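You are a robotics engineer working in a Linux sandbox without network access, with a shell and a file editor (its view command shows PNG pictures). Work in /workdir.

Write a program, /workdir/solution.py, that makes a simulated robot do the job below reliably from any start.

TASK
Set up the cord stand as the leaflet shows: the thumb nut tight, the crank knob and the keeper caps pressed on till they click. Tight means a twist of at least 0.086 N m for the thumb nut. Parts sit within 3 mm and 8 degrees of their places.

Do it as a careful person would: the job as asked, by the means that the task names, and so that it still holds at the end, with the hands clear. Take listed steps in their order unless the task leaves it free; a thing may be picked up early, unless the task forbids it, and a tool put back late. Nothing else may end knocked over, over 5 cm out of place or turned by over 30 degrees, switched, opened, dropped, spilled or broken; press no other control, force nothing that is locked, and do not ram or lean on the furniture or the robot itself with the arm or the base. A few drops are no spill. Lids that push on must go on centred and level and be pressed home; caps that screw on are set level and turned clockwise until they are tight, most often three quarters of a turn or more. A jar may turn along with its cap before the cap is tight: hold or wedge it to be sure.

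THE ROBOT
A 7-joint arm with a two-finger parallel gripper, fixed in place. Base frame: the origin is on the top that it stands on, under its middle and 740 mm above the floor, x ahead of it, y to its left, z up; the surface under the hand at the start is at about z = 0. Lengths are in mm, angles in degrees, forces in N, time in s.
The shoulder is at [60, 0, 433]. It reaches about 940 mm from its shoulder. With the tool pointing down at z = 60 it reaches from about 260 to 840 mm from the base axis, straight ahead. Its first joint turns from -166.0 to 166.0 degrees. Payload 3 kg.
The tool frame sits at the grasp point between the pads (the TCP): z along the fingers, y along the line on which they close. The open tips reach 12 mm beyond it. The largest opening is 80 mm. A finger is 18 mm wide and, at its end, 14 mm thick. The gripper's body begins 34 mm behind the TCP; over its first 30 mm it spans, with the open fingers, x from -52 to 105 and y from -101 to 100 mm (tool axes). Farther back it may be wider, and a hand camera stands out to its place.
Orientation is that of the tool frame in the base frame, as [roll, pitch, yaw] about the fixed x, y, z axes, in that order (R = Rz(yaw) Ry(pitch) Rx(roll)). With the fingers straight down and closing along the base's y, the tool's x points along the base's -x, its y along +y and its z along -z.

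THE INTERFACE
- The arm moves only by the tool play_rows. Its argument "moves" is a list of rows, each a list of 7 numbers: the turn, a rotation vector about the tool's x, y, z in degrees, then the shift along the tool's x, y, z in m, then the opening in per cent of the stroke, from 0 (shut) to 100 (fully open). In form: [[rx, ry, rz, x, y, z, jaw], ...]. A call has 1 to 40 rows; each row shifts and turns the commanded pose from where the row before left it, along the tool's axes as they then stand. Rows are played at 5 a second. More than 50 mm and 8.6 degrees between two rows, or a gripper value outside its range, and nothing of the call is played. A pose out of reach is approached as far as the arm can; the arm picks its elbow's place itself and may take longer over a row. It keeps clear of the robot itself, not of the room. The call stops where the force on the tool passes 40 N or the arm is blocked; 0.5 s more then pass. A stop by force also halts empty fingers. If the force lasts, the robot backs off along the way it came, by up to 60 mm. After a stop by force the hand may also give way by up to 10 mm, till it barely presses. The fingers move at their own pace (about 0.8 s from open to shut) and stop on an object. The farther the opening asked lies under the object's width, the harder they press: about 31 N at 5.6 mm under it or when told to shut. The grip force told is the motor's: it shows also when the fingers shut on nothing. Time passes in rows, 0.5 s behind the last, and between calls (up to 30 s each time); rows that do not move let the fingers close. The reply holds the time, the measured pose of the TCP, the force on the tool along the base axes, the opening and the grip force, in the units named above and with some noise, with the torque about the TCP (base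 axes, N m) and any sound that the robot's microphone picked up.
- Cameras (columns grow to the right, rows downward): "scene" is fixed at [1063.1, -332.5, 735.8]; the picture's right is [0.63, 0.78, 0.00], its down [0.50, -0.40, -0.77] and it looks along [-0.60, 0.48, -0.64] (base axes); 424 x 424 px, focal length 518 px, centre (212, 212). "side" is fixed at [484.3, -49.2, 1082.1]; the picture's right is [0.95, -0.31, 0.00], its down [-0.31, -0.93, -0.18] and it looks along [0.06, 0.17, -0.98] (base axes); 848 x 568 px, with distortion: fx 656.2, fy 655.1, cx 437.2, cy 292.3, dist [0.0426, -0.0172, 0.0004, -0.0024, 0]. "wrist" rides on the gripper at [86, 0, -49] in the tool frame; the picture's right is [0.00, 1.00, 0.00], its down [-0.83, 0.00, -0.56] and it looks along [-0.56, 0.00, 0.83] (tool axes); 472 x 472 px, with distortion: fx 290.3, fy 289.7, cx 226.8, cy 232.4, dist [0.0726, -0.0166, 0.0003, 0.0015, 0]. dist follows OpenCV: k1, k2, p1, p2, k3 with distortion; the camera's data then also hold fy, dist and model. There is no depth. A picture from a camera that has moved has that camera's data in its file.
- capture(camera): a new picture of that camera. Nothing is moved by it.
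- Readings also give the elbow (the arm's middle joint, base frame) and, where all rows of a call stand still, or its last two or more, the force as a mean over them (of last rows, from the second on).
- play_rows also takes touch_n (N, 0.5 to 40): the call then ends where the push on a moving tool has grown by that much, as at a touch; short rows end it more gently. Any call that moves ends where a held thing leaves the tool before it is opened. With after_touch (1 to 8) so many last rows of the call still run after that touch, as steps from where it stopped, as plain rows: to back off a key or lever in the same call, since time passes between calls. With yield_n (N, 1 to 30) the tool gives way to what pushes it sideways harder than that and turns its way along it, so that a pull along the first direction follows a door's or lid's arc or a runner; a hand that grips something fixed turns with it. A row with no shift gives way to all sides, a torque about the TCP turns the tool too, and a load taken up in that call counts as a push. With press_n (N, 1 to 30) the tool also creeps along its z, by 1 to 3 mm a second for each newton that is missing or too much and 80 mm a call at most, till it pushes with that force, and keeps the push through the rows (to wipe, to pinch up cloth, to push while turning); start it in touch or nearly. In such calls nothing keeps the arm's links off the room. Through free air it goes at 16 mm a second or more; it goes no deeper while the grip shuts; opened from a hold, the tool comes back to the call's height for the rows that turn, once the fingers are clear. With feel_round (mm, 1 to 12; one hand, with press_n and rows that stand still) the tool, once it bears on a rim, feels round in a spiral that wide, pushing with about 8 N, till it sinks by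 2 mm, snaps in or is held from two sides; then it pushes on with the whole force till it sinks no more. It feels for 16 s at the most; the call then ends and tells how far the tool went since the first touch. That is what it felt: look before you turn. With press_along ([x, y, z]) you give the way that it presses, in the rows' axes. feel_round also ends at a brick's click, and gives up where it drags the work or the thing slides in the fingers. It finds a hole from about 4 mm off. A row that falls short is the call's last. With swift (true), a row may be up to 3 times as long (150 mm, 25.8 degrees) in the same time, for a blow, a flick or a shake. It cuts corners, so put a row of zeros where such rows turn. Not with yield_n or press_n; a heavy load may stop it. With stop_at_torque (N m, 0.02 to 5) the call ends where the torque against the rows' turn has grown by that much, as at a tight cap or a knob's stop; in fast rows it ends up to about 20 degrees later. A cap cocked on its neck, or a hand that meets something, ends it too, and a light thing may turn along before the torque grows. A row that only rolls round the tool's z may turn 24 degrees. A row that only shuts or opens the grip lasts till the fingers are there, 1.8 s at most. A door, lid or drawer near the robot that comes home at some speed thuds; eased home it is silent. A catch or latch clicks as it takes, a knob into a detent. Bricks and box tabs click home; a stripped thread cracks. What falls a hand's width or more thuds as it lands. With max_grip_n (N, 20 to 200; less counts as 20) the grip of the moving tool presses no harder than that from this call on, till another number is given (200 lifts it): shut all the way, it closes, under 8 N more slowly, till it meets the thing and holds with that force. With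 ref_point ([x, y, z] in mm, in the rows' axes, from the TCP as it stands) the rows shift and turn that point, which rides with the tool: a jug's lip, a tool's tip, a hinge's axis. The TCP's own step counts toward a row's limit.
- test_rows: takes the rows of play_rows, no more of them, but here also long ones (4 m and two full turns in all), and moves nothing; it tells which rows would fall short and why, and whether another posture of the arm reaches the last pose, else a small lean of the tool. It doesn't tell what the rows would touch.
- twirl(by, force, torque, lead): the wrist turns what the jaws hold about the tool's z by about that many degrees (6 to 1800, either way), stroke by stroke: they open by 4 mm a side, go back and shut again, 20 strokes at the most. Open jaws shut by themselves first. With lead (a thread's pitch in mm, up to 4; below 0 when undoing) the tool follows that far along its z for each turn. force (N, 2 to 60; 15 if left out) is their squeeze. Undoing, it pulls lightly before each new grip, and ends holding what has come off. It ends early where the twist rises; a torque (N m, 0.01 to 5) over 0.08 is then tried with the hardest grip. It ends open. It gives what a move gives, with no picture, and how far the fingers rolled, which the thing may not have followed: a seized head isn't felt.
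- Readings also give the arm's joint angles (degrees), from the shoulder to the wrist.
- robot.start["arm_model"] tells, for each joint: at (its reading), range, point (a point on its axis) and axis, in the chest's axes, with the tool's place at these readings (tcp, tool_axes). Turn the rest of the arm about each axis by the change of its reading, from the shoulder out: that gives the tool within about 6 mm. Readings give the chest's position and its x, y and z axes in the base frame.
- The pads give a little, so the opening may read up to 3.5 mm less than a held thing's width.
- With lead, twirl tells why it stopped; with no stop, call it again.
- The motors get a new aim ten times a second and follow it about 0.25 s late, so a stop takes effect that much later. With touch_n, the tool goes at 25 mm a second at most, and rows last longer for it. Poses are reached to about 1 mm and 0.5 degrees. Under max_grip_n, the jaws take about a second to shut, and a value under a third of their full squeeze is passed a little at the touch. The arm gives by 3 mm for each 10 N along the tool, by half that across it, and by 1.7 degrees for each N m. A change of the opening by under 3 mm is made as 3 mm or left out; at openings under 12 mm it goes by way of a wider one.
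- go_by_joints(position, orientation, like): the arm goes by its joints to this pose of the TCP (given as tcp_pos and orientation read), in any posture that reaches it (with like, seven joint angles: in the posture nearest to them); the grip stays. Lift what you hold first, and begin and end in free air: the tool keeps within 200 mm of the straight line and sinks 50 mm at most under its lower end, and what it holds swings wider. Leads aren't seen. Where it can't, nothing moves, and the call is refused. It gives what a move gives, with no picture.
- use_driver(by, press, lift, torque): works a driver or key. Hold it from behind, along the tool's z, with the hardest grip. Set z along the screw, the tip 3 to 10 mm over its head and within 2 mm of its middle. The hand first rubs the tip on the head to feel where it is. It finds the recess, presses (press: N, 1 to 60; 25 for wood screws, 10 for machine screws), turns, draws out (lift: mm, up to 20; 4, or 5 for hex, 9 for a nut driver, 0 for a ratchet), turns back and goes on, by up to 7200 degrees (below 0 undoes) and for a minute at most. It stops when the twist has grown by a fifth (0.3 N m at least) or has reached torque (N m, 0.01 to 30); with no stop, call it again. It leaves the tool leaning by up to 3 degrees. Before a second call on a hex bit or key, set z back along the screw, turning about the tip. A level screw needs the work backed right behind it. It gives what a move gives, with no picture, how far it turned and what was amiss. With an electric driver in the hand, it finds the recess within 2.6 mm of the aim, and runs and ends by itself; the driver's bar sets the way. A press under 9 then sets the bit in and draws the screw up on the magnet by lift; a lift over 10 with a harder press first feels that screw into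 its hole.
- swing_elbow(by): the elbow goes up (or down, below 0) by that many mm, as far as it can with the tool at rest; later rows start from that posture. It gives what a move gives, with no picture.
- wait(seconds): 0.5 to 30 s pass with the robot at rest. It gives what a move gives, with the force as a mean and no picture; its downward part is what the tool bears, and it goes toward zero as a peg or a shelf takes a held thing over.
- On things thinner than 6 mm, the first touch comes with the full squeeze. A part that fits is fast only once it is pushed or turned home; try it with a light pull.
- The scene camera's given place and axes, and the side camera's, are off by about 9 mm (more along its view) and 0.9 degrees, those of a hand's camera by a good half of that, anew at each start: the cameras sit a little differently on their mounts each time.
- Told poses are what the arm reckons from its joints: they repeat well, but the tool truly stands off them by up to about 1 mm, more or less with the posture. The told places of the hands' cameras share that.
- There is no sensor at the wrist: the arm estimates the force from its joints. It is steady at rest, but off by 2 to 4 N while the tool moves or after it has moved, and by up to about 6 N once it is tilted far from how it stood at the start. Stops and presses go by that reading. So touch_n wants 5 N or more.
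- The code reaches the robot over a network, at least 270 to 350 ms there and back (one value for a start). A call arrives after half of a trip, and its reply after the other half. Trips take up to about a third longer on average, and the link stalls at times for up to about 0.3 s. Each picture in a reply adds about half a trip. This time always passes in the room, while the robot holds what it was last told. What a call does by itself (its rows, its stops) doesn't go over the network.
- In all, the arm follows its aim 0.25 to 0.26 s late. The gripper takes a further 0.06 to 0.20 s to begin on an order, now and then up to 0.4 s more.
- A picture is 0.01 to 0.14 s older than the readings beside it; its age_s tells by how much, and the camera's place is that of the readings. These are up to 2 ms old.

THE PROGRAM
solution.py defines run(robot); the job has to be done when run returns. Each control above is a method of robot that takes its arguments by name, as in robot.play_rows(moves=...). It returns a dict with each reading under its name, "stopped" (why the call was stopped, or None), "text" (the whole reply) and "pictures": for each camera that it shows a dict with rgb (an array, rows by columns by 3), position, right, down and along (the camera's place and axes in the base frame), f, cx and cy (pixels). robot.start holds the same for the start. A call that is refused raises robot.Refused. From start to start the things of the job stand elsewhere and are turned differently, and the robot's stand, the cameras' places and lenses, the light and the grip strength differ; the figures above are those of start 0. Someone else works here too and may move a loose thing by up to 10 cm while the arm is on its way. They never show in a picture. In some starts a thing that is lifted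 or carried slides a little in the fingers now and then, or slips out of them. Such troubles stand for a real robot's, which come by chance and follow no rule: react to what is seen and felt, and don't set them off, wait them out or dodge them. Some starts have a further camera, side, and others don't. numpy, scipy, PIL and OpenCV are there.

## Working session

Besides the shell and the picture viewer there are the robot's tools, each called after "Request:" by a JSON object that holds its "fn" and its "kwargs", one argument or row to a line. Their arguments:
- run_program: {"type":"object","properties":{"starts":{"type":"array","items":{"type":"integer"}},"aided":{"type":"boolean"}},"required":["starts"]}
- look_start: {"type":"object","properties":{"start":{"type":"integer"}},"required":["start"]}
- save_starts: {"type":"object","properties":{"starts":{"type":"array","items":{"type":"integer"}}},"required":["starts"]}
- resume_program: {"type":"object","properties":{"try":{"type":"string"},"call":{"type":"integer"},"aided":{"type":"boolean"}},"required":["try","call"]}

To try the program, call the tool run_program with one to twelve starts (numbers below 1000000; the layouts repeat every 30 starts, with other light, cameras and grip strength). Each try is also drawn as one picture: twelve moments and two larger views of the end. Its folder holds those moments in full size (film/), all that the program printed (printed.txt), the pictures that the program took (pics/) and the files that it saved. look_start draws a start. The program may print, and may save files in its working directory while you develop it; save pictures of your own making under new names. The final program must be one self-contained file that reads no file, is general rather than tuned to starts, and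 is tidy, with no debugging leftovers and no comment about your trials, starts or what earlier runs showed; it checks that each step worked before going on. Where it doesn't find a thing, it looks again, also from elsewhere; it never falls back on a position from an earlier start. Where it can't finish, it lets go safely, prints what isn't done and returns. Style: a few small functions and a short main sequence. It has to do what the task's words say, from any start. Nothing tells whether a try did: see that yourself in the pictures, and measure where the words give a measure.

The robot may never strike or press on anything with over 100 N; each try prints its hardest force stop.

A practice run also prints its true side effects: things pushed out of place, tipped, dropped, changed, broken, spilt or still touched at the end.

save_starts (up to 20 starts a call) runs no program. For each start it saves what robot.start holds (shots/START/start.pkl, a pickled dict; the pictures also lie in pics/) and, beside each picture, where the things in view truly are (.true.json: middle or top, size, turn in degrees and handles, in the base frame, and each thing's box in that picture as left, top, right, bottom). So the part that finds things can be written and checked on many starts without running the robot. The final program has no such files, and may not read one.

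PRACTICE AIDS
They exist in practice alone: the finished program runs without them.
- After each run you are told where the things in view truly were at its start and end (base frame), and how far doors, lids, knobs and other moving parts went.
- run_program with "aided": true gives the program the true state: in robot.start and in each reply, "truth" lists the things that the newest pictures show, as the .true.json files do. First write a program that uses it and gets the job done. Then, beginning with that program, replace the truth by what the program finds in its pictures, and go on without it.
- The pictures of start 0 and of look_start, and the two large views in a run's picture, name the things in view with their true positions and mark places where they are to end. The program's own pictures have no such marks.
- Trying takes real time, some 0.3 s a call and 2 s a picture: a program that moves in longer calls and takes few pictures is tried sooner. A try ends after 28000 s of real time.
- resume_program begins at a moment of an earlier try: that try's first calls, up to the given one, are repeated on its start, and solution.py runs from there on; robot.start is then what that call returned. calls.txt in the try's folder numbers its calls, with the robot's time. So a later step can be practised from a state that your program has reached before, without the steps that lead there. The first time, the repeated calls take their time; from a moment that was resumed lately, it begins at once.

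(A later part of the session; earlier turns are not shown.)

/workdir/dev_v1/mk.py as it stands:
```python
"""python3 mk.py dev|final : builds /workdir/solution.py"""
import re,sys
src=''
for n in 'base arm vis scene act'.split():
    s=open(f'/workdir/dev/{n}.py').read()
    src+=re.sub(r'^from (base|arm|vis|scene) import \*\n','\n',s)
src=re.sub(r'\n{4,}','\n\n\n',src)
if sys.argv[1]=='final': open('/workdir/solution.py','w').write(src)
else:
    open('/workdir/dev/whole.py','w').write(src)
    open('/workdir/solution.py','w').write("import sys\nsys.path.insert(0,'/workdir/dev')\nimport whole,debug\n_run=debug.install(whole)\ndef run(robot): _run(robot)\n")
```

View /workdir/runs/040_start35/film.png

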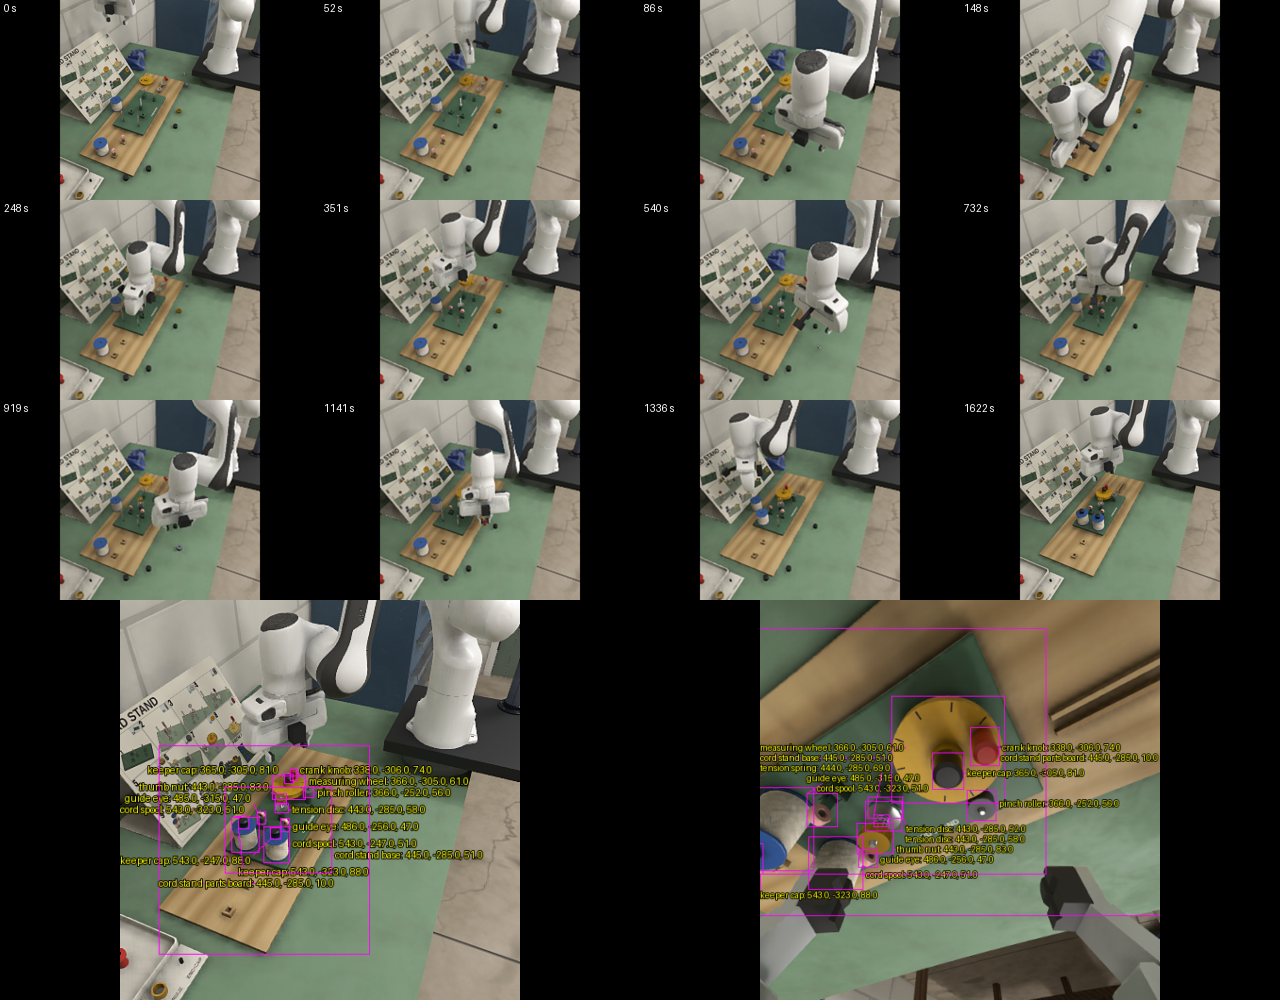

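```bash
cp /workdir/solution.py /workdir/dev/bak/final_040.py; cd /workdir/runs/040_start35; ls . film; cat printed.txt; head -5 calls.txt; grep -c . calls.txt
```

```text
.:
calls.txt
film
film.png
pics
printed.txt
solution.py

film:
00_0s.png
01_52s.png
02_86s.png
03_148s.png
04_248s.png
05_351s.png
06_540s.png
07_732s.png
08_919s.png
09_1141s.png
10_1336s.png
11_1622s.png
The cord stand is set up.
1 1.6 s play_rows
2 4.4 s go_by_joints
3 6.0 s go_by_joints
4 6.3 s test_rows
5 7.5 s play_rows
809
```

Request:
{"fn": "run_program", "kwargs": {
  "starts": [36,38,39,43,45,46,48,52,53,55]
}}

```text
start 36: the program ran to its end; ended at 1613 s after 832 calls; force stops 0; side effects: none; picture: runs/041_start36/film.png
truly, at the start (base frame, mm): cord spool middle [827.0, 287.0, 37.0], turned 95.0 degrees; guide eye middle [725.0, 343.0, 33.0], turned -45.0 degrees; tension disc middle [412.0, 37.0, 19.0], turned -135.0 degrees; cord spool middle [711.0, 248.0, 37.0], turned 18.0 degrees; guide eye middle [675.0, 294.0, 33.0], turned -45.0 degrees; tension disc middle [373.0, -2.0, 19.0], turned -135.0 degrees; tension spring middle [265.0, 29.0, 17.0], turned -109.0 degrees; measuring wheel middle [444.0, -56.0, 21.0], turned -36.0 degrees; pinch roller middle [300.0, -49.0, 7.0], turned -163.0 degrees; thumb nut middle [443.0, 185.0, 16.0], turned -136.0 degrees; crank knob middle [313.0, 25.0, 17.0], turned 51.0 degrees; keeper cap middle [736.0, 447.0, 8.0], turned 10.0 degrees; keeper cap middle [734.0, 384.0, 17.0], turned -72.0 degrees; keeper cap middle [490.0, 278.0, 8.0], turned -147.0 degrees; blue cloth middle [429.0, -322.0, 22.0], its own corners [[432.0, -356.0, 9.0], [333.0, -426.0, 10.0], [428.0, -398.0, 25.0], [431.0, -211.0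, 1.0]], 21% lying open; cord stand leaflet middle [719.0, -32.0, 133.0], turned -132.0 degrees
truly, at the end (base frame, mm): cord spool middle [594.0, 245.0, 51.0], turned -151.0 degrees; guide eye middle [602.0, 156.0, 47.0], turned 45.0 degrees; tension disc middle [550.0, 148.0, 52.0], turned -120.0 degrees; cord spool middle [647.0, 191.0, 51.0], turned 18.0 degrees; guide eye middle [559.0, 198.0, 47.0], turned 45.0 degrees; tension disc middle [550.0, 148.0, 58.0], turned -90.0 degrees; tension spring middle [550.0, 149.0, 69.0], turned -115.0 degrees; measuring wheel middle [509.0, 79.0, 61.0], turned -138.0 degrees; pinch roller middle [471.0, 117.0, 56.0], turned -134.0 degrees; thumb nut middle [550.0, 148.0, 83.0], turned -130.0 degrees; crank knob middle [488.0, 60.0, 74.0], turned 17.0 degrees; keeper cap middle [594.0, 245.0, 88.0], turned 94.0 degrees; keeper cap middle [648.0, 191.0, 88.0], turned -74.0 degrees; keeper cap middle [509.0, 78.0, 81.0], turned -58.0 degrees; cord stand base middle [552.0, 149.0, 51.0], turned -135.0 degrees; cord stand parts board middle [552.0, 149.0, 10.0], turned -135.0 degrees
The cord stand is set up.

start 38: the program ran to its end; ended at 1781 s after 858 calls; force stops 0; side effects: none; picture: runs/041_start38/film.png
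truly, at the start (base frame, mm): cord spool middle [228.0, -791.0, 37.0], turned -144.0 degrees; guide eye middle [308.0, -689.0, 33.0], turned -135.0 degrees; tension disc middle [1.0, -376.0, 19.0], turned 135.0 degrees; cord spool middle [-5.0, -565.0, 37.0], turned -128.0 degrees; guide eye middle [258.0, -640.0, 33.0], turned -135.0 degrees; tension disc middle [-37.0, -337.0, 19.0], turned 135.0 degrees; tension spring middle [21.0, -305.0, 17.0], turned -114.0 degrees; measuring wheel middle [-114.0, -455.0, 21.0], turned 39.0 degrees; pinch roller middle [42.0, -218.0, 7.0], turned 48.0 degrees; thumb nut middle [214.0, -327.0, 7.0], turned 31.0 degrees; crank knob middle [96.0, -249.0, 8.0], turned -139.0 degrees; keeper cap middle [448.0, -535.0, 8.0], turned 68.0 degrees; keeper cap middle [426.0, -586.0, 8.0], turned 33.0 degrees; keeper cap middle [274.0, -420.0, 8.0], turned 39.0 degrees; cord stand base middle [113.0, -516.0, 51.0], turned 135.0 degrees; cord stand parts board middle [113.0, -516.0, 10.0], turned 135.0 degrees
truly, at the end (base frame, mm): cord spool middle [209.0, -559.0, 51.0], turned -102.0 degrees; guide eye middle [120.0, -566.0, 47.0], turned 135.0 degrees; tension disc middle [111.0, -515.0, 52.0], turned 180.0 degrees; cord spool middle [155.0, -613.0, 51.0], turned -158.0 degrees; guide eye middle [162.0, -524.0, 47.0], turned -45.0 degrees; tension disc middle [111.0, -516.0, 58.0], turned 135.0 degrees; tension spring middle [111.0, -515.0, 69.0], turned -144.0 degrees; measuring wheel middle [42.0, -474.0, 61.0], turned 139.0 degrees; pinch roller middle [80.0, -436.0, 56.0], turned 83.0 degrees; thumb nut middle [112.0, -515.0, 83.0], turned -22.0 degrees; crank knob middle [21.0, -456.0, 74.0], turned -72.0 degrees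; keeper cap middle [209.0, -559.0, 88.0], turned 8.0 degrees; keeper cap middle [42.0, -474.0, 81.0], turned -12.0 degrees; keeper cap middle [155.0, -613.0, 88.0], turned 8.0 degrees; cord stand base middle [113.0, -517.0, 51.0], turned 135.0 degrees; cord stand parts board middle [113.0, -517.0, 10.0], turned 135.0 degrees
The cord stand is set up.

start 39: the program ran to its end; ended at 1789 s after 876 calls; force stops 0; side effects: none; picture: runs/041_start39/film.png
truly, at the start (base frame, mm): cord spool middle [607.0, 150.0, 37.0], turned -152.0 degrees; guide eye middle [548.0, 166.0, 33.0], turned -45.0 degrees; tension disc middle [235.0, -140.0, 19.0], turned -135.0 degrees; cord spool middle [542.0, -26.0, 37.0], turned 144.0 degrees; guide eye middle [498.0, 117.0, 33.0], turned -45.0 degrees; tension disc middle [196.0, -179.0, 19.0], turned -135.0 degrees; tension spring middle [53.0, -307.0, 8.0], turned -163.0 degrees; measuring wheel middle [274.0, -221.0, 21.0], turned -135.0 degrees; pinch roller middle [52.0, -193.0, 7.0], turned -176.0 degrees; thumb nut middle [313.0, 158.0, 7.0], turned 99.0 degrees; crank knob middle [133.0, -256.0, 8.0], turned -138.0 degrees; keeper cap middle [403.0, 293.0, 8.0], turned -157.0 degrees; keeper cap middle [472.0, 286.0, 8.0], turned -69.0 degrees; keeper cap middle [424.0, 184.0, 17.0], turned 33.0 degrees; cord stand base middle [375.0, -28.0, 51.0], turned -135.0 degrees; cord stand leaflet middle [518.0, -275.0, 133.0], turned -137.0 degrees
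truly, at the end (base frame, mm): cord spool middle [471.0, 14.0, 51.0], turned -152.0 degrees; guide eye middle [424.0, -21.0, 47.0], turned -135.0 degrees; tension disc middle [373.0, -30.0, 52.0], turned 28.0 degrees; cord spool middle [417.0, 68.0, 51.0], turned 129.0 degrees; guide eye middle [382.0, 21.0, 47.0], turned -135.0 degrees; tension disc middle [373.0, -30.0, 58.0], turned -90.0 degrees; tension spring middle [372.0, -29.0, 69.0], turned -55.0 degrees; measuring wheel middle [332.0, -99.0, 61.0], turned -133.0 degrees; pinch roller middle [294.0, -60.0, 56.0], turned -149.0 degrees; thumb nut middle [373.0, -30.0, 83.0], turned 46.0 degrees; crank knob middle [313.0, -119.0, 74.0], turned -130.0 degrees; keeper cap middle [332.0, -99.0, 81.0], turned 128.0 degrees; keeper cap middle [471.0, 14.0, 88.0], turned -129.0 degrees; keeper cap middle [417.0, 68.0, 88.0], turned -26.0 degrees; cord stand base middle [375.0, -28.0, 51.0], turned -135.0 degrees; cord stand parts board middle [375.0, -28.0, 10.0], turned -135.0 degrees
crank knob: the part is no longer there
The cord stand is set up.

start 43: the program ran to its end; ended at 1791 s after 866 calls; force stops 0; side effects: none; picture: runs/041_start43/film.png
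truly, at the start (base frame, mm): cord spool middle [373.0, 140.0, 37.0], turned -22.0 degrees; guide eye middle [329.0, 53.0, 33.0], turned 45.0 degrees; tension disc middle [635.0, -260.0, 19.0], turned -45.0 degrees; cord spool middle [429.0, 60.0, 37.0], turned 130.0 degrees; guide eye middle [378.0, 4.0, 33.0], turned 45.0 degrees; tension disc middle [674.0, -299.0, 19.0], turned -45.0 degrees; tension spring middle [713.0, -427.0, 8.0], turned 132.0 degrees; measuring wheel middle [740.0, -215.0, 21.0], turned -48.0 degrees; pinch roller middle [507.0, -432.0, 7.0], turned 107.0 degrees; thumb nut middle [455.0, -196.0, 16.0], turned 146.0 degrees; crank knob middle [697.0, -354.0, 17.0], turned 122.0 degrees; keeper cap middle [291.0, 19.0, 17.0], turned 8.0 degrees; keeper cap middle [262.0, 68.0, 8.0], turned 164.0 degrees; keeper cap middle [369.0, -192.0, 8.0], turned 2.0 degrees; cord stand leaflet middle [691.0, 106.0, 133.0], turned -43.0 degrees; green handle middle [371.0, 315.0, 30.0], turned -45.0 degrees
truly, at the end (base frame, mm): cord spool middle [427.0, -78.0, 51.0], turned -21.0 degrees; guide eye middle [474.0, -114.0, 47.0], turned 135.0 degrees; tension disc middle [525.0, -122.0, 58.0], turned -45.0 degrees; cord spool middle [481.0, -24.0, 51.0], turned 130.0 degrees; guide eye middle [516.0, -72.0, 47.0], turned -45.0 degrees; tension disc middle [524.0, -122.0, 52.0], turned -15.0 degrees; tension spring middle [524.0, -122.0, 69.0], turned -137.0 degrees; measuring wheel middle [594.0, -163.0, 61.0], turned -45.0 degrees; pinch roller middle [556.0, -202.0, 56.0], turned 92.0 degrees; thumb nut middle [525.0, -122.0, 83.0], turned 124.0 degrees; crank knob middle [614.0, -183.0, 74.0], turned 179.0 degrees; keeper cap middle [481.0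, -24.0, 88.0], turned -37.0 degrees; keeper cap middle [427.0, -78.0, 88.0], turned -95.0 degrees; keeper cap middle [594.0, -163.0, 81.0], turned -58.0 degrees; cord stand base middle [523.0, -121.0, 51.0], turned -45.0 degrees; cord stand parts board middle [523.0, -121.0, 10.0], turned -45.0 degrees
The cord stand is set up.

start 45: the program ran to its end; ended at 1859 s after 806 calls; force stops 0; side effects: none; picture: runs/041_start45/film.png
truly, at the start (base frame, mm): cord spool middle [369.0, 17.0, 37.0], turned -46.0 degrees; guide eye middle [329.0, -18.0, 33.0], turned 45.0 degrees; tension disc middle [635.0, -331.0, 19.0], turned -45.0 degrees; cord spool middle [439.0, -15.0, 37.0], turned -45.0 degrees; guide eye middle [378.0, -67.0, 33.0], turned 45.0 degrees; tension disc middle [674.0, -370.0, 19.0], turned -45.0 degrees; tension spring middle [581.0, -517.0, 8.0], turned 105.0 degrees; measuring wheel middle [716.0, -292.0, 21.0], turned -45.0 degrees; pinch roller middle [733.0, -432.0, 7.0], turned 123.0 degrees; thumb nut middle [491.0, -397.0, 7.0], turned 141.0 degrees; crank knob middle [574.0, -457.0, 8.0], turned 56.0 degrees; keeper cap middle [216.0, -19.0, 8.0], turned -95.0 degrees; keeper cap middle [276.0, -21.0, 17.0], turned -3.0 degrees; keeper cap middle [257.0, -203.0, 8.0], turned 117.0 degrees
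truly, at the end (base frame, mm): cord spool middle [369.0, 17.0, 37.0], turned -46.0 degrees; guide eye middle [474.0, -184.0, 47.0], turned -44.0 degrees; tension disc middle [524.0, -193.0, 52.0], turned -15.0 degrees; cord spool middle [439.0, -15.0, 37.0], turned -45.0 degrees; guide eye middle [516.0, -142.0, 47.0], turned -45.0 degrees; tension disc middle [524.0, -193.0, 58.0], turned 15.0 degrees; tension spring middle [525.0, -193.0, 69.0], turned 154.0 degrees; measuring wheel middle [716.0, -292.0, 21.0], turned -45.0 degrees; pinch roller middle [733.0, -432.0, 7.0], turned 123.0 degrees; thumb nut middle [525.0, -193.0, 83.0], turned 167.0 degrees; crank knob middle [574.0, -457.0, 8.0], turned 56.0 degrees; keeper cap middle [216.0, -19.0, 8.0], turned -95.0 degrees; keeper cap middle [276.0, -21.0, 17.0], turned -3.0 degrees; keeper cap middle [257.0, -203.0, 8.0], turned 117.0 degrees; cord stand base middle [523.0, -191.0, 51.0], turned -45.0 degrees; cord stand parts board middle [523.0, -191.0, 10.0], turned -45.0 degrees
pinch roller: the hand has no room or does not reach there
pinch roller: the hand has no room or does not reach there
pinch roller: the hand has no room or does not reach there
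pinch roller: the hand has no room or does not reach there
pinch roller: the hand has no room or does not reach there
pinch roller: the hand has no room or does not reach there
pinch roller: the hand has no room or does not reach there
pinch roller: the hand has no room or does not reach there
pinch roller: the hand has no room or does not reach there
pinch roller: the hand has no room or does not reach there
Stopped: the pinch roller could not be mounted. Not mounted: pinch roller, measuring wheel, crank knob, cord spool, cord spool, keeper cap, keeper cap, keeper cap

start 46: the program ran to its end; ended at 3564 s after 1639 calls; force stops 0; side effects: none; picture: runs/041_start46/film.png
truly, at the start (base frame, mm): cord spool middle [310.0, -710.0, 37.0], turned 168.0 degrees; guide eye middle [343.0, -654.0, 33.0], turned -135.0 degrees; tension disc middle [37.0, -341.0, 19.0], turned 135.0 degrees; cord spool middle [245.0, -646.0, 37.0], turned 173.0 degrees; guide eye middle [294.0, -605.0, 33.0], turned -135.0 degrees; tension disc middle [-2.0, -302.0, 19.0], turned 135.0 degrees; tension spring middle [68.0, -269.0, 17.0], turned 128.0 degrees; measuring wheel middle [-71.0, -406.0, 21.0], turned 53.0 degrees; pinch roller middle [-83.0, -172.0, 7.0], turned 117.0 degrees; thumb nut middle [191.0, -264.0, 7.0], turned -69.0 degrees; crank knob middle [-20.0, -199.0, 8.0], turned 162.0 degrees; keeper cap middle [445.0, -506.0, 8.0], turned 134.0 degrees; keeper cap middle [510.0, -567.0, 8.0], turned 29.0 degrees; keeper cap middle [334.0, -432.0, 8.0], turned 171.0 degrees; cord stand base middle [149.0, -481.0, 51.0], turned 135.0 degrees; cord stand parts board middle [149.0, -481.0, 10.0], turned 135.0 degrees
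truly, at the end (base frame, mm): cord spool middle [310.0, -710.0, 37.0], turned 168.0 degrees; guide eye middle [156.0, -530.0, 47.0], turned 135.0 degrees; tension disc middle [147.0, -479.0, 52.0], turned 150.0 degrees; cord spool middle [245.0, -646.0, 37.0], turned 173.0 degrees; guide eye middle [198.0, -488.0, 47.0], turned -45.0 degrees; tension disc middle [147.0, -479.0, 58.0], turned -53.0 degrees; tension spring middle [148.0, -479.0, 69.0], turned -124.0 degrees; measuring wheel middle [78.0, -438.0, 61.0], turned 135.0 degrees; pinch roller middle [116.0, -400.0, 56.0], turned 180.0 degrees; thumb nut middle [147.0, -479.0, 83.0], turned -93.0 degrees; crank knob middle [-20.0, -199.0, 8.0], turned 162.0 degrees; keeper cap middle [445.0, -506.0, 8.0], turned 134.0 degrees; keeper cap middle [510.0, -567.0, 8.0], turned 29.0 degrees; keeper cap middle [334.0, -432.0, 8.0], turned 171.0 degrees; cord stand base middle [149.0, -481.0, 51.0], turned 135.0 degrees; cord stand parts board middle [149.0, -481.0, 10.0], turned 135.0 degrees
tension disc: the fingers did not find the part
crank knob: the hand has no room or does not reach there
crank knob: the hand has no room or does not reach there
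crank knob: the hand has no room or does not reach there
crank knob: the hand has no room or does not reach there
crank knob: the hand has no room or does not reach there
crank knob: the hand has no room or does not reach there
crank knob: the hand has no room or does not reach there
crank knob: the hand has no room or does not reach there
crank knob: the hand has no room or does not reach there
crank knob: the hand has no room or does not reach there
Stopped: the crank knob could not be mounted. Not mounted: crank knob, cord spool, cord spool, keeper cap, keeper cap, keeper cap

start 48: the program ran to its end; ended at 1763 s after 879 calls; force stops 0; side effects: none; picture: runs/041_start48/film.png
truly, at the start (base frame, mm): cord spool middle [823.0, 285.0, 37.0], turned 108.0 degrees; guide eye middle [725.0, 343.0, 33.0], turned -45.0 degrees; tension disc middle [412.0, 37.0, 19.0], turned -135.0 degrees; cord spool middle [744.0, 251.0, 37.0], turned 123.0 degrees; guide eye middle [675.0, 294.0, 33.0], turned -45.0 degrees; tension disc middle [373.0, -2.0, 19.0], turned -135.0 degrees; tension spring middle [298.0, 112.0, 8.0], turned 18.0 degrees; measuring wheel middle [466.0, -57.0, 21.0], turned 142.0 degrees; pinch roller middle [241.0, -98.0, 7.0], turned 110.0 degrees; thumb nut middle [484.0, 269.0, 7.0], turned -161.0 degrees; crank knob middle [267.0, 49.0, 12.0], turned 142.0 degrees; keeper cap middle [593.0, 378.0, 8.0], turned 93.0 degrees; keeper cap middle [746.0, 443.0, 8.0], turned 166.0 degrees; keeper cap middle [422.0, 171.0, 17.0], turned -145.0 degrees; blue cloth middle [429.0, -322.0, 22.0], its own corners [[432.0, -356.0, 9.0], [333.0, -426.0, 10.0], [428.0, -398.0, 25.0], [431.0, -211.0, 1.0]], 21% lying open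; cord stand leaflet middle [766.0, -35.0, 133.0], turned -131.0 degrees
truly, at the end (base frame, mm): cord spool middle [594.0, 244.0, 51.0], turned 144.0 degrees; guide eye middle [601.0, 156.0, 47.0], turned 45.0 degrees; tension disc middle [550.0, 148.0, 52.0], turned -120.0 degrees; cord spool middle [648.0, 191.0, 51.0], turned 123.0 degrees; guide eye middle [558.0, 198.0, 47.0], turned 45.0 degrees; tension disc middle [550.0, 147.0, 58.0], turned -75.0 degrees; tension spring middle [549.0, 147.0, 69.0], turned 5.0 degrees; measuring wheel middle [509.0, 78.0, 61.0], turned -135.0 degrees; pinch roller middle [471.0, 116.0, 56.0], turned 89.0 degrees; thumb nut middle [550.0, 147.0, 83.0], turned 179.0 degrees; crank knob middle [490.0, 58.0, 74.0], turned -15.0 degrees; keeper cap middle [594.0, 245.0, 88.0], turned 33.0 degrees; keeper cap middle [648.0, 191.0, 88.0], turned -137.0 degrees; keeper cap middle [509.0, 78.0, 81.0], turned -101.0 degrees; cord stand base middle [552.0, 149.0, 51.0], turned -135.0 degrees; cord stand parts board middle [552.0, 149.0, 10.0], turned -135.0 degrees
keeper cap: the part is no longer there
The cord stand is set up.

start 52: the program ran to its end; ended at 1634 s after 824 calls; force stops 0; side effects: none; picture: runs/041_start52/film.png
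truly, at the start (base frame, mm): cord spool middle [829.0, 269.0, 37.0], turned 176.0 degrees; guide eye middle [725.0, 343.0, 33.0], turned -45.0 degrees; tension disc middle [412.0, 37.0, 19.0], turned -135.0 degrees; cord spool middle [758.0, 204.0, 37.0], turned 106.0 degrees; guide eye middle [675.0, 293.0, 33.0], turned -45.0 degrees; tension disc middle [373.0, -2.0, 19.0], turned -135.0 degrees; tension spring middle [250.0, 0.0, 8.0], turned -80.0 degrees; measuring wheel middle [462.0, -77.0, 21.0], turned 151.0 degrees; pinch roller middle [281.0, 96.0, 7.0], turned 162.0 degrees; thumb nut middle [443.0, 199.0, 16.0], turned 39.0 degrees; crank knob middle [273.0, -71.0, 8.0], turned 23.0 degrees; keeper cap middle [711.0, 414.0, 17.0], turned -53.0 degrees; keeper cap middle [755.0, 453.0, 8.0], turned -78.0 degrees; keeper cap middle [506.0, 355.0, 8.0], turned -20.0 degrees; blue cloth middle [429.0, -323.0, 22.0], its own corners [[432.0, -357.0, 9.0], [333.0, -426.0, 10.0], [428.0, -398.0, 25.0], [431.0, -211.0, 1.0]], 21% lying open; cord stand leaflet middle [711.0, -78.0, 133.0], turned -139.0 degrees
truly, at the end (base frame, mm): cord spool middle [647.0, 191.0, 51.0], turned -135.0 degrees; guide eye middle [602.0, 155.0, 47.0], turned 45.0 degrees; tension disc middle [550.0, 147.0, 52.0], turned -135.0 degrees; cord spool middle [793.0, 145.0, 25.0], turned -58.0 degrees; guide eye middle [558.0, 198.0, 47.0], turned 45.0 degrees; tension disc middle [550.0, 147.0, 58.0], turned -116.0 degrees; tension spring middle [550.0, 147.0, 69.0], turned 3.0 degrees; measuring wheel middle [510.0, 78.0, 61.0], turned -135.0 degrees; pinch roller middle [471.0, 116.0, 56.0], turned 57.0 degrees; thumb nut middle [550.0, 147.0, 83.0], turned 95.0 degrees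; crank knob middle [490.0, 58.0, 74.0], turned -35.0 degrees; keeper cap middle [711.0, 414.0, 17.0], turned -53.0 degrees; keeper cap middle [755.0, 453.0, 8.0], turned -78.0 degrees; keeper cap middle [506.0, 355.0, 8.0], turned -20.0 degrees; green handle middle [986.0, 301.0, 30.0], turned -135.0 degrees; red runner middle [923.0, 371.0, 20.0], turned -135.0 degrees
tension disc: the part has slipped
tension disc: the part is no longer there
tension disc: the fingers did not find the part
crank knob: the part has slipped
cord spool: the part has slipped
cord spool: the hand has no room or does not reach there
cord spool: the hand has no room or does not reach there
cord spool: the hand has no room or does not reach there
cord spool: the hand has no room or does not reach there
cord spool: the hand has no room or does not reach there
cord spool: the hand has no room or does not reach there
cord spool: the hand has no room or does not reach there
cord spool: the hand has no room or does not reach there
cord spool: the hand has no room or does not reach there
cord spool: the hand has no room or does not reach there
Stopped: the cord spool could not be mounted. Not mounted: cord spool, keeper cap, keeper cap, keeper cap

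start 53: the program ran to its end; ended at 1798 s after 901 calls; force stops 0; side effects: none; picture: runs/041_start53/film.png
truly, at the start (base frame, mm): cord spool middle [360.0, -171.0, 37.0], turned -125.0 degrees; guide eye middle [270.0, -195.0, 33.0], turned 0.0 degrees; tension disc middle [265.0, -633.0, 19.0], turned -90.0 degrees; cord spool middle [350.0, -271.0, 37.0], turned -90.0 degrees; guide eye middle [270.0, -265.0, 33.0], turned 0.0 degrees; tension disc middle [265.0, -688.0, 19.0], turned -90.0 degrees; tension spring middle [155.0, -766.0, 5.0], turned -51.0 degrees; measuring wheel middle [350.0, -663.0, 21.0], turned -90.0 degrees; pinch roller middle [156.0, -697.0, 12.0], turned 171.0 degrees; thumb nut middle [100.0, -608.0, 7.0], turned 133.0 degrees; crank knob middle [108.0, -661.0, 8.0], turned -138.0 degrees; keeper cap middle [102.0, -173.0, 8.0], turned -1.0 degrees; keeper cap middle [231.0, -162.0, 17.0], turned -118.0 degrees; keeper cap middle [71.0, -425.0, 8.0], turned -159.0 degrees; green handle middle [485.0, -40.0, 30.0], turned -90.0 degrees; red runner middle [390.0, -35.0, 20.0], turned -90.0 degrees
truly, at the end (base frame, mm): cord spool middle [247.0, -357.0, 51.0], turned -110.0 degrees; guide eye middle [256.0, -416.0, 47.0], turned -90.0 degrees; tension disc middle [285.0, -457.0, 52.0], turned -75.0 degrees; cord spool middle [323.0, -357.0, 51.0], turned -90.0 degrees; guide eye middle [316.0, -416.0, 47.0], turned -90.0 degrees; tension disc middle [286.0, -458.0, 58.0], turned -60.0 degrees; tension spring middle [285.0, -458.0, 69.0], turned -54.0 degrees; measuring wheel middle [305.0, -535.0, 61.0], turned -89.0 degrees; pinch roller middle [251.0, -535.0, 56.0], turned 131.0 degrees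; thumb nut middle [285.0, -457.0, 83.0], turned 142.0 degrees; crank knob middle [305.0, -563.0, 74.0], turned -44.0 degrees; keeper cap middle [305.0, -535.0, 81.0], turned -97.0 degrees; keeper cap middle [323.0, -357.0, 88.0], turned -133.0 degrees; keeper cap middle [247.0, -357.0, 88.0], turned -130.0 degrees; cord stand base middle [285.0, -455.0, 51.0], turned -90.0 degrees; cord stand parts board middle [285.0, -455.0, 10.0], turned -90.0 degrees
crank knob: the part is no longer there
The cord stand is set up.

start 55: the program ran to its end; ended at 1554 s after 783 calls; force stops 0; side effects: none; picture: runs/041_start55/film.png
truly, at the start (base frame, mm): cord spool middle [763.0, -350.0, 37.0], turned 180.0 degrees; guide eye middle [755.0, -270.0, 33.0], turned -90.0 degrees; tension disc middle [317.0, -265.0, 19.0], turned 180.0 degrees; cord spool middle [670.0, -345.0, 37.0], turned 81.0 degrees; guide eye middle [685.0, -270.0, 33.0], turned -90.0 degrees; tension disc middle [262.0, -265.0, 19.0], turned 180.0 degrees; tension spring middle [253.0, -220.0, 17.0], turned -45.0 degrees; measuring wheel middle [289.0, -387.0, 21.0], turned 67.0 degrees; pinch roller middle [128.0, -271.0, 7.0], turned 15.0 degrees; thumb nut middle [515.0, -88.0, 7.0], turned -137.0 degrees; crank knob middle [253.0, -183.0, 17.0], turned -126.0 degrees; keeper cap middle [799.0, -172.0, 17.0], turned 45.0 degrees; keeper cap middle [765.0, -49.0, 8.0], turned 129.0 degrees; keeper cap middle [374.0, -114.0, 8.0], turned -21.0 degrees; cord stand base middle [495.0, -285.0, 51.0], turned 180.0 degrees; cord stand parts board middle [495.0, -285.0, 10.0], turned 180.0 degrees
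truly, at the end (base frame, mm): cord spool middle [593.0, -247.0, 51.0], turned -150.0 degrees; guide eye middle [536.0, -316.0, 47.0], turned 180.0 degrees; tension disc middle [493.0, -285.0, 52.0], turned -165.0 degrees; cord spool middle [593.0, -323.0, 51.0], turned 66.0 degrees; guide eye middle [536.0, -255.0, 47.0], turned 0.0 degrees; tension disc middle [493.0, -285.0, 58.0], turned -45.0 degrees; tension spring middle [494.0, -284.0, 69.0], turned 64.0 degrees; measuring wheel middle [416.0, -305.0, 61.0], turned -179.0 degrees; pinch roller middle [416.0, -251.0, 56.0], turned 59.0 degrees; thumb nut middle [493.0, -285.0, 83.0], turned 172.0 degrees; crank knob middle [388.0, -306.0, 74.0], turned -156.0 degrees; keeper cap middle [415.0, -305.0, 81.0], turned 0.0 degrees; keeper cap middle [593.0, -323.0, 88.0], turned 180.0 degrees; keeper cap middle [593.0, -247.0, 88.0], turned -21.0 degrees; cord stand base middle [495.0, -285.0, 51.0], turned 180.0 degrees; cord stand parts board middle [495.0, -285.0, 10.0], turned 180.0 degrees
tension disc: the part has slipped
The cord stand is set up.
```

```bash
ls /workdir/pics | head -30; ls /workdir/runs | head -20; ls /tmp/*.png | head -30
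```

```text
003_start2
004_start0
005_start0
006_start0
007_start0
008_start25
009_start25
010_start27
010_start7
011_start0
011_start10
011_start11
011_start12
011_start17
011_start18
011_start19
011_start23
011_start29
011_start3
011_start5
/tmp/a.png
/tmp/b.png
/tmp/cl.png
/tmp/d.png
/tmp/eyes.png
/tmp/h.png
/tmp/p.png
/tmp/sc0.png
/tmp/sc12.png
/tmp/sc24.png
/tmp/wr0.png
/tmp/wr12.png
/tmp/wr24.png
```

View /workdir/runs/041_start52/film.png

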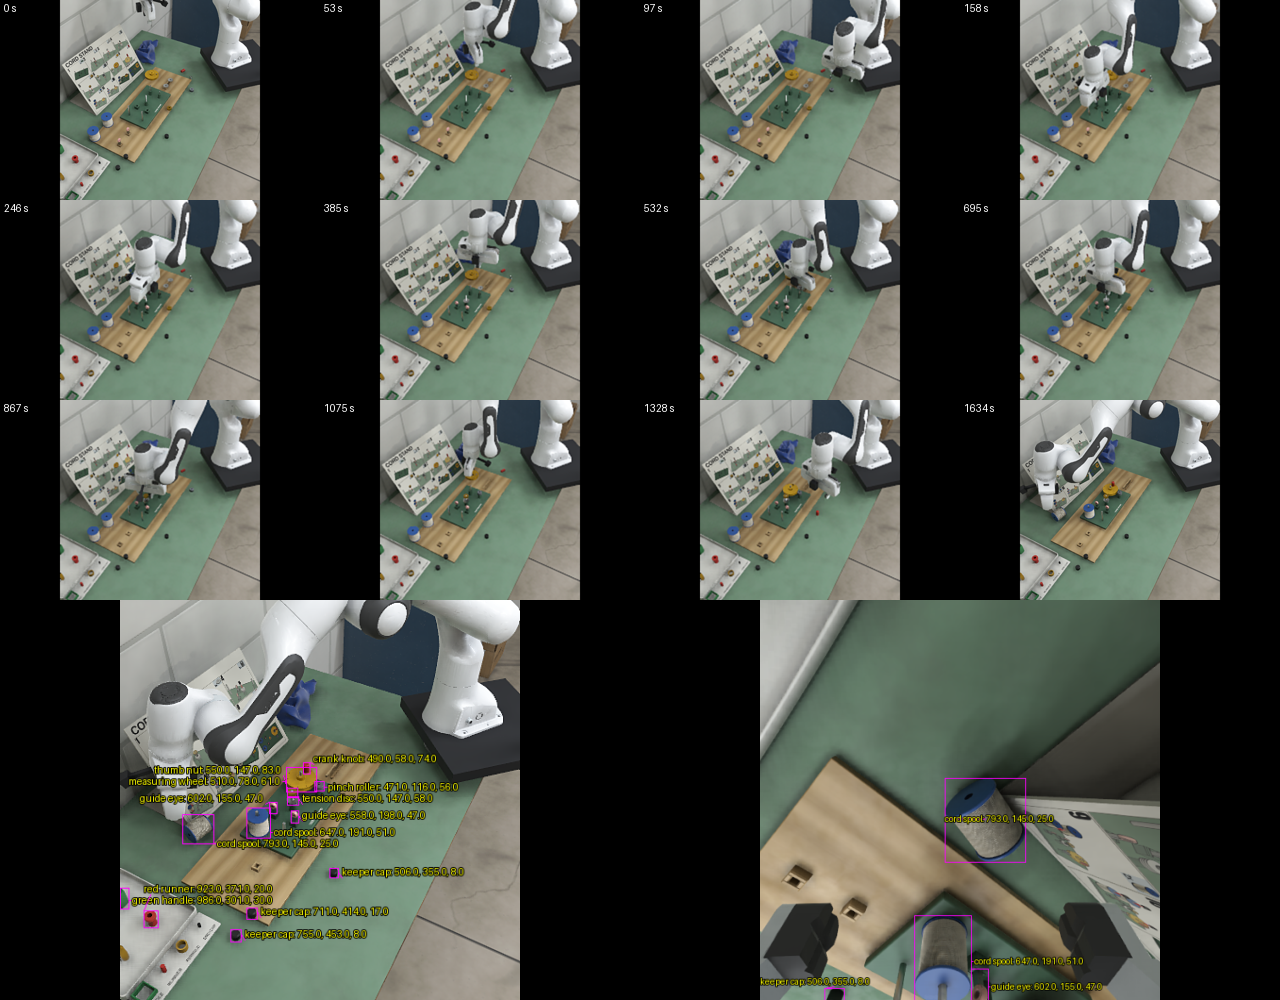

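```bash
cd /workdir/dev; python3 mk.py dev; cat t_why.py; cat spy.py; tail -50 ../runs/041_start45/calls.txt | head -30
```

```text
undefined: set() lines 1254 longest 126
eye [(0, 0, 0, 44, 8), (51, 50, -40, 40, 18), (44, 50, -32, 45, 8)]
import pickle,types,sys,numpy as np,cv2,collections
from act import *
import act
np.set_printoptions(precision=1,suppress=True)
K={k.name:k for k in vars(act).values() if isinstance(k,Kind)}
def scene(run,n=0):
    D=pickle.load(open(f'/workdir/runs/{run}/data.pkl','rb')); s=int(run.split('start')[1])%30
    sc=Scene(types.SimpleNamespace(start=D.get('start') or pickle.load(open(f'/workdir/shots/{s}/start.pkl','rb'))),[]); sc.arm.set_calib(D['calib']); sc.loose=[]
    c=cv2.imread(f'/workdir/runs/{run}/clutter.png',0)[::-1].astype(float); sc.clutter=np.where(c>0,c,-99.)
    for s in STEPS[:n]:
        p=s.post or Post(108,20,2.5,73); z=s.seat+foot(s.kind)-6*(s.kind is NUT)
        sc.posts.append(Post(p.x,p.y,s.kind.radius,z+(9 if s.kind is EYE else s.kind.height/2)))
    return sc,D
def why(sc,part,ways,show=3):
    C=collections.Counter(); ok=[]
    for g in sorted(ways,key=lambda g:g.cost):
        c=sc.crowding([g.pose.backed(45),g.pose],g.opening,part); s=sc.arm.strain(g.pose)
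        C[('crowd' if c==np.inf else '')+('strain' if s==np.inf else '') or 'ok']+=1
        if c+s<np.inf: ok.append((round(g.cost+c+s),round(g.cost),round(c),round(s),round(wrap(g.pose.yaw)),g.pose.lean,round(g.lay),g.width,g.opening))
    print(part.kind.name,part.centre,f'd{sc.arm.distance(part.centre):.0f} b{sc.arm.bearing(part.centre):.0f}',dict(C),sorted(ok)[:show])
if __name__=='__main__':
    sc,D=scene('028_start7',4); p=Part(SPRING,np.array([312.3,-40.4,6]),heading(0)); why(sc,p,grasps(sc.arm,p,0))
    p=Part(SPRING,np.array([312.3,-40.4,6]),heading(90)); why(sc,p,grasps(sc.arm,p,0))
    sc,D=scene('028_start9',8); p=Part(KNOB,np.array([268.1,85,22]),UP); why(sc,p,grasps(sc.arm,p,0))
    sc,D=scene('028_start4',4); p=Part(SPRING,np.array([-47.6,93.1,15]),heading(-149)); why(sc,p,grasps(sc.arm,p,0))
    p=Part(SPRING,np.array([-47.6,93.1,15]),heading(-59)); why(sc,p,grasps(sc.arm,p,0))
def nogo(run,i=0):
    sc,D=scene(run); N=[n for n in D['nogo'] if n['target']]; n=N[i]
    sc.loose=[(d,Part(K[k],c,a)) for d,k,c,a in n['loose']]; sc.posts=[Post(*p) for p in n['posts']]
    p=Part(K[n['target'][0]],*n['target'][1:])
    print('tilt',round(p.tilt),'az',round(azimuth(p.axis)),[f'{d:.0f} {q.kind.name.split()[-1]}{q.centre}' for d,q in sc.loose if np.hypot(*(q.centre-p.centre)[:2])<100 and d<10])
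    return sc,p,eye_grasps(p,n['stem']) if p.kind is EYE else list(grasps(sc.arm,p,0))
"""development wrapper: logs calls, stores pictures"""
import pickle,builtins,numpy as np,time,traceback
np.set_printoptions(precision=1,suppress=True,linewidth=200)
_f=[None]
def log(*a):
    if _f[0] is None: _f[0]=open('log.txt','w')
    builtins.print(*a,file=_f[0],flush=True)
SKIP=('time','tcp_pos','orientation','force','ft_torque','finger_gap','gripper_force','joint angles','elbow','chest position','chest axes',"joints allow a turn about the tool's z of",'mean force')
class Spy:
    def __init__(s,robot,verbose=True):
        s._r=robot; s.start=robot.start; s.Refused=robot.Refused; s.n=0; s.last=robot.start; s.verbose=verbose; s.truth=robot.start.get('truth'); s.tests=0
    def __getattr__(s,name):
        f=getattr(s._r,name)
        def call(**kw):
            r=f(**kw); s.n+=1
            if 'truth' in r and r['truth']: s.truth=r['truth']
            if name=='test_rows':
                s.tests+=1
                if r.get('would fall short') and s.verbose: log('      test:',r['text'][:130].replace('\n',' | '))
            elif name!='capture':
                s.last=r
                if 'heard' in r['text'] and not s.__dict__.get('hk'): s.hk=1; log('KEYS',{k:v for k,v in r.items() if 'hear' in k})
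                ex=[l.replace("the force on the tool changed by as much as was asked; the commanded pose now lies on the row's line, as far along as the tool got",'TOUCH')[:260] for l in r['text'].split('\n') if l.split(':')[0] not in SKIP]
                if s.verbose: log(f'   #{s.n}',name,len(kw.get('moves',[])),{k:v for k,v in kw.items() if k not in('moves','position','orientation','like')} or '',f"t={r['time']:.0f}",r['tcp_pos'],'F',r['force'],'gap',r['finger_gap'],r['gripper_force'],'J',[round(j) for j in r['joint angles']],ex or '')
            return r
        return call
757 1733.3 s go_by_joints
758 1733.6 s test_rows
759 1738.9 s go_by_joints
760 1739.3 s test_rows
761 1744.9 s go_by_joints
762 1745.3 s test_rows
763 1751.6 s go_by_joints
764 1753.2 s play_rows
765 1753.6 s test_rows
766 1755.6 s play_rows
767 1756.0 s capture
768 1758.3 s play_rows
769 1761.8 s go_by_joints
770 1762.1 s test_rows
771 1764.0 s play_rows
772 1764.3 s capture
773 1766.5 s play_rows
774 1770.4 s go_by_joints
775 1770.8 s test_rows
776 1772.6 s play_rows
777 1772.9 s capture
778 1782.9 s play_rows
779 1789.6 s go_by_joints
780 1791.0 s play_rows
781 1791.4 s test_rows
782 1796.7 s go_by_joints
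783 1797.0 s test_rows
784 1803.4 s go_by_joints
785 1804.8 s play_rows
786 1805.1 s test_rows
```

Request:
{"fn": "run_program", "kwargs": {
  "starts": [45,46,52],
  "aided": true
}}

```text
start 45: the program ran to its end; ended at 1552 s after 708 calls; force stops 0; side effects: none; picture: runs/042_start45/film.png
truly, at the start (base frame, mm): cord spool middle [369.0, 17.0, 37.0], turned -46.0 degrees; guide eye middle [329.0, -18.0, 33.0], turned 45.0 degrees; tension disc middle [635.0, -331.0, 19.0], turned -45.0 degrees; cord spool middle [439.0, -15.0, 37.0], turned -45.0 degrees; guide eye middle [378.0, -67.0, 33.0], turned 45.0 degrees; tension disc middle [674.0, -370.0, 19.0], turned -45.0 degrees; tension spring middle [581.0, -517.0, 8.0], turned 105.0 degrees; measuring wheel middle [716.0, -292.0, 21.0], turned -45.0 degrees; pinch roller middle [733.0, -432.0, 7.0], turned 123.0 degrees; thumb nut middle [491.0, -397.0, 7.0], turned 141.0 degrees; crank knob middle [574.0, -457.0, 8.0], turned 56.0 degrees; keeper cap middle [216.0, -19.0, 8.0], turned -95.0 degrees; keeper cap middle [276.0, -21.0, 17.0], turned -3.0 degrees; keeper cap middle [257.0, -203.0, 8.0], turned 117.0 degrees
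truly, at the end (base frame, mm): cord spool middle [369.0, 17.0, 37.0], turned -46.0 degrees; guide eye middle [474.0, -184.0, 47.0], turned -44.0 degrees; tension disc middle [524.0, -193.0, 52.0], turned -30.0 degrees; cord spool middle [439.0, -15.0, 37.0], turned -45.0 degrees; guide eye middle [517.0, -142.0, 47.0], turned -45.0 degrees; tension disc middle [525.0, -193.0, 58.0], turned 15.0 degrees; tension spring middle [524.0, -194.0, 69.0], turned 175.0 degrees; measuring wheel middle [716.0, -292.0, 21.0], turned -45.0 degrees; pinch roller middle [733.0, -432.0, 7.0], turned 123.0 degrees; thumb nut middle [525.0, -193.0, 83.0], turned 135.0 degrees; crank knob middle [574.0, -457.0, 8.0], turned 56.0 degrees; keeper cap middle [216.0, -19.0, 8.0], turned -95.0 degrees; keeper cap middle [276.0, -21.0, 17.0], turned -3.0 degrees; keeper cap middle [257.0, -203.0, 8.0], turned 117.0 degrees; cord stand base middle [523.0, -191.0, 51.0], turned -45.0 degrees; cord stand parts board middle [523.0, -191.0, 10.0], turned -45.0 degrees
pinch roller: the hand has no room or does not reach there
pinch roller: the hand has no room or does not reach there
pinch roller: the hand has no room or does not reach there
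pinch roller: the hand has no room or does not reach there
pinch roller: the hand has no room or does not reach there
pinch roller: the hand has no room or does not reach there
pinch roller: the hand has no room or does not reach there
pinch roller: the hand has no room or does not reach there
pinch roller: the fingers did not get down to the part
pinch roller: the hand has no room or does not reach there
Stopped: the pinch roller could not be mounted. Not mounted: pinch roller, measuring wheel, crank knob, cord spool, cord spool, keeper cap, keeper cap, keeper cap

start 46: the program ran to its end; ended at 3395 s after 1611 calls; force stops 0; side effects: none; picture: runs/042_start46/film.png
truly, at the start (base frame, mm): cord spool middle [310.0, -710.0, 37.0], turned 168.0 degrees; guide eye middle [343.0, -654.0, 33.0], turned -135.0 degrees; tension disc middle [37.0, -341.0, 19.0], turned 135.0 degrees; cord spool middle [245.0, -646.0, 37.0], turned 173.0 degrees; guide eye middle [294.0, -605.0, 33.0], turned -135.0 degrees; tension disc middle [-2.0, -302.0, 19.0], turned 135.0 degrees; tension spring middle [68.0, -269.0, 17.0], turned 128.0 degrees; measuring wheel middle [-71.0, -406.0, 21.0], turned 53.0 degrees; pinch roller middle [-83.0, -172.0, 7.0], turned 117.0 degrees; thumb nut middle [191.0, -264.0, 7.0], turned -69.0 degrees; crank knob middle [-20.0, -199.0, 8.0], turned 162.0 degrees; keeper cap middle [445.0, -506.0, 8.0], turned 134.0 degrees; keeper cap middle [510.0, -567.0, 8.0], turned 29.0 degrees; keeper cap middle [334.0, -432.0, 8.0], turned 171.0 degrees; cord stand base middle [149.0, -481.0, 51.0], turned 135.0 degrees; cord stand parts board middle [149.0, -481.0, 10.0], turned 135.0 degrees
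truly, at the end (base frame, mm): cord spool middle [310.0, -710.0, 37.0], turned 168.0 degrees; guide eye middle [156.0, -530.0, 47.0], turned 135.0 degrees; tension disc middle [147.0, -479.0, 52.0], turned 135.0 degrees; cord spool middle [245.0, -646.0, 37.0], turned 173.0 degrees; guide eye middle [198.0, -488.0, 47.0], turned -45.0 degrees; tension disc middle [147.0, -479.0, 58.0], turned 135.0 degrees; tension spring middle [147.0, -479.0, 69.0], turned -155.0 degrees; measuring wheel middle [78.0, -438.0, 61.0], turned 140.0 degrees; pinch roller middle [116.0, -400.0, 56.0], turned 136.0 degrees; thumb nut middle [147.0, -479.0, 83.0], turned -68.0 degrees; crank knob middle [-20.0, -199.0, 8.0], turned 162.0 degrees; keeper cap middle [445.0, -506.0, 8.0], turned 134.0 degrees; keeper cap middle [510.0, -567.0, 8.0], turned 29.0 degrees; keeper cap middle [334.0, -432.0, 8.0], turned 171.0 degrees; cord stand base middle [148.0, -481.0, 51.0], turned 135.0 degrees; cord stand parts board middle [148.0, -481.0, 10.0], turned 135.0 degrees
thumb nut: the part has slipped
crank knob: the hand has no room or does not reach there
crank knob: the hand has no room or does not reach there
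crank knob: the hand has no room or does not reach there
crank knob: the hand has no room or does not reach there
crank knob: the hand has no room or does not reach there
crank knob: the hand has no room or does not reach there
crank knob: the hand has no room or does not reach there
crank knob: the hand has no room or does not reach there
crank knob: the hand has no room or does not reach there
crank knob: the hand has no room or does not reach there
Stopped: the crank knob could not be mounted. Not mounted: crank knob, cord spool, cord spool, keeper cap, keeper cap, keeper cap

start 52: the program ran to its end; ended at 1817 s after 943 calls; force stops 0; side effects: none; picture: runs/042_start52/film.png
truly, at the start (base frame, mm): cord spool middle [829.0, 269.0, 37.0], turned 176.0 degrees; guide eye middle [725.0, 343.0, 33.0], turned -45.0 degrees; tension disc middle [412.0, 37.0, 19.0], turned -135.0 degrees; cord spool middle [758.0, 204.0, 37.0], turned 106.0 degrees; guide eye middle [675.0, 293.0, 33.0], turned -45.0 degrees; tension disc middle [373.0, -2.0, 19.0], turned -135.0 degrees; tension spring middle [250.0, 0.0, 8.0], turned -80.0 degrees; measuring wheel middle [462.0, -77.0, 21.0], turned 151.0 degrees; pinch roller middle [281.0, 96.0, 7.0], turned 162.0 degrees; thumb nut middle [443.0, 199.0, 16.0], turned 39.0 degrees; crank knob middle [273.0, -71.0, 8.0], turned 23.0 degrees; keeper cap middle [711.0, 414.0, 17.0], turned -53.0 degrees; keeper cap middle [755.0, 453.0, 8.0], turned -78.0 degrees; keeper cap middle [506.0, 355.0, 8.0], turned -20.0 degrees; blue cloth middle [429.0, -323.0, 22.0], its own corners [[432.0, -357.0, 9.0], [333.0, -426.0, 10.0], [428.0, -398.0, 25.0], [431.0, -211.0, 1.0]], 21% lying open;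 cord stand leaflet middle [711.0, -78.0, 133.0], turned -139.0 degrees
truly, at the end (base frame, mm): cord spool middle [647.0, 191.0, 51.0], turned 158.0 degrees; guide eye middle [602.0, 156.0, 47.0], turned 44.0 degrees; tension disc middle [550.0, 147.0, 52.0], turned -135.0 degrees; cord spool middle [594.0, 245.0, 51.0], turned 110.0 degrees; guide eye middle [559.0, 199.0, 47.0], turned 45.0 degrees; tension disc middle [550.0, 147.0, 58.0], turned -135.0 degrees; tension spring middle [550.0, 148.0, 69.0], turned 17.0 degrees; measuring wheel middle [510.0, 78.0, 61.0], turned -135.0 degrees; pinch roller middle [471.0, 116.0, 56.0], turned 148.0 degrees; thumb nut middle [550.0, 147.0, 83.0], turned 83.0 degrees; crank knob middle [490.0, 58.0, 74.0], turned -28.0 degrees; keeper cap middle [509.0, 78.0, 81.0], turned -66.0 degrees; keeper cap middle [594.0, 245.0, 88.0], turned -10.0 degrees; keeper cap middle [648.0, 191.0, 88.0], turned -50.0 degrees; cord stand base middle [552.0, 149.0, 51.0], turned -135.0 degrees; cord stand parts board middle [552.0, 149.0, 10.0], turned -135.0 degrees
cord spool: the fingers did not find the part
The cord stand is set up.
```

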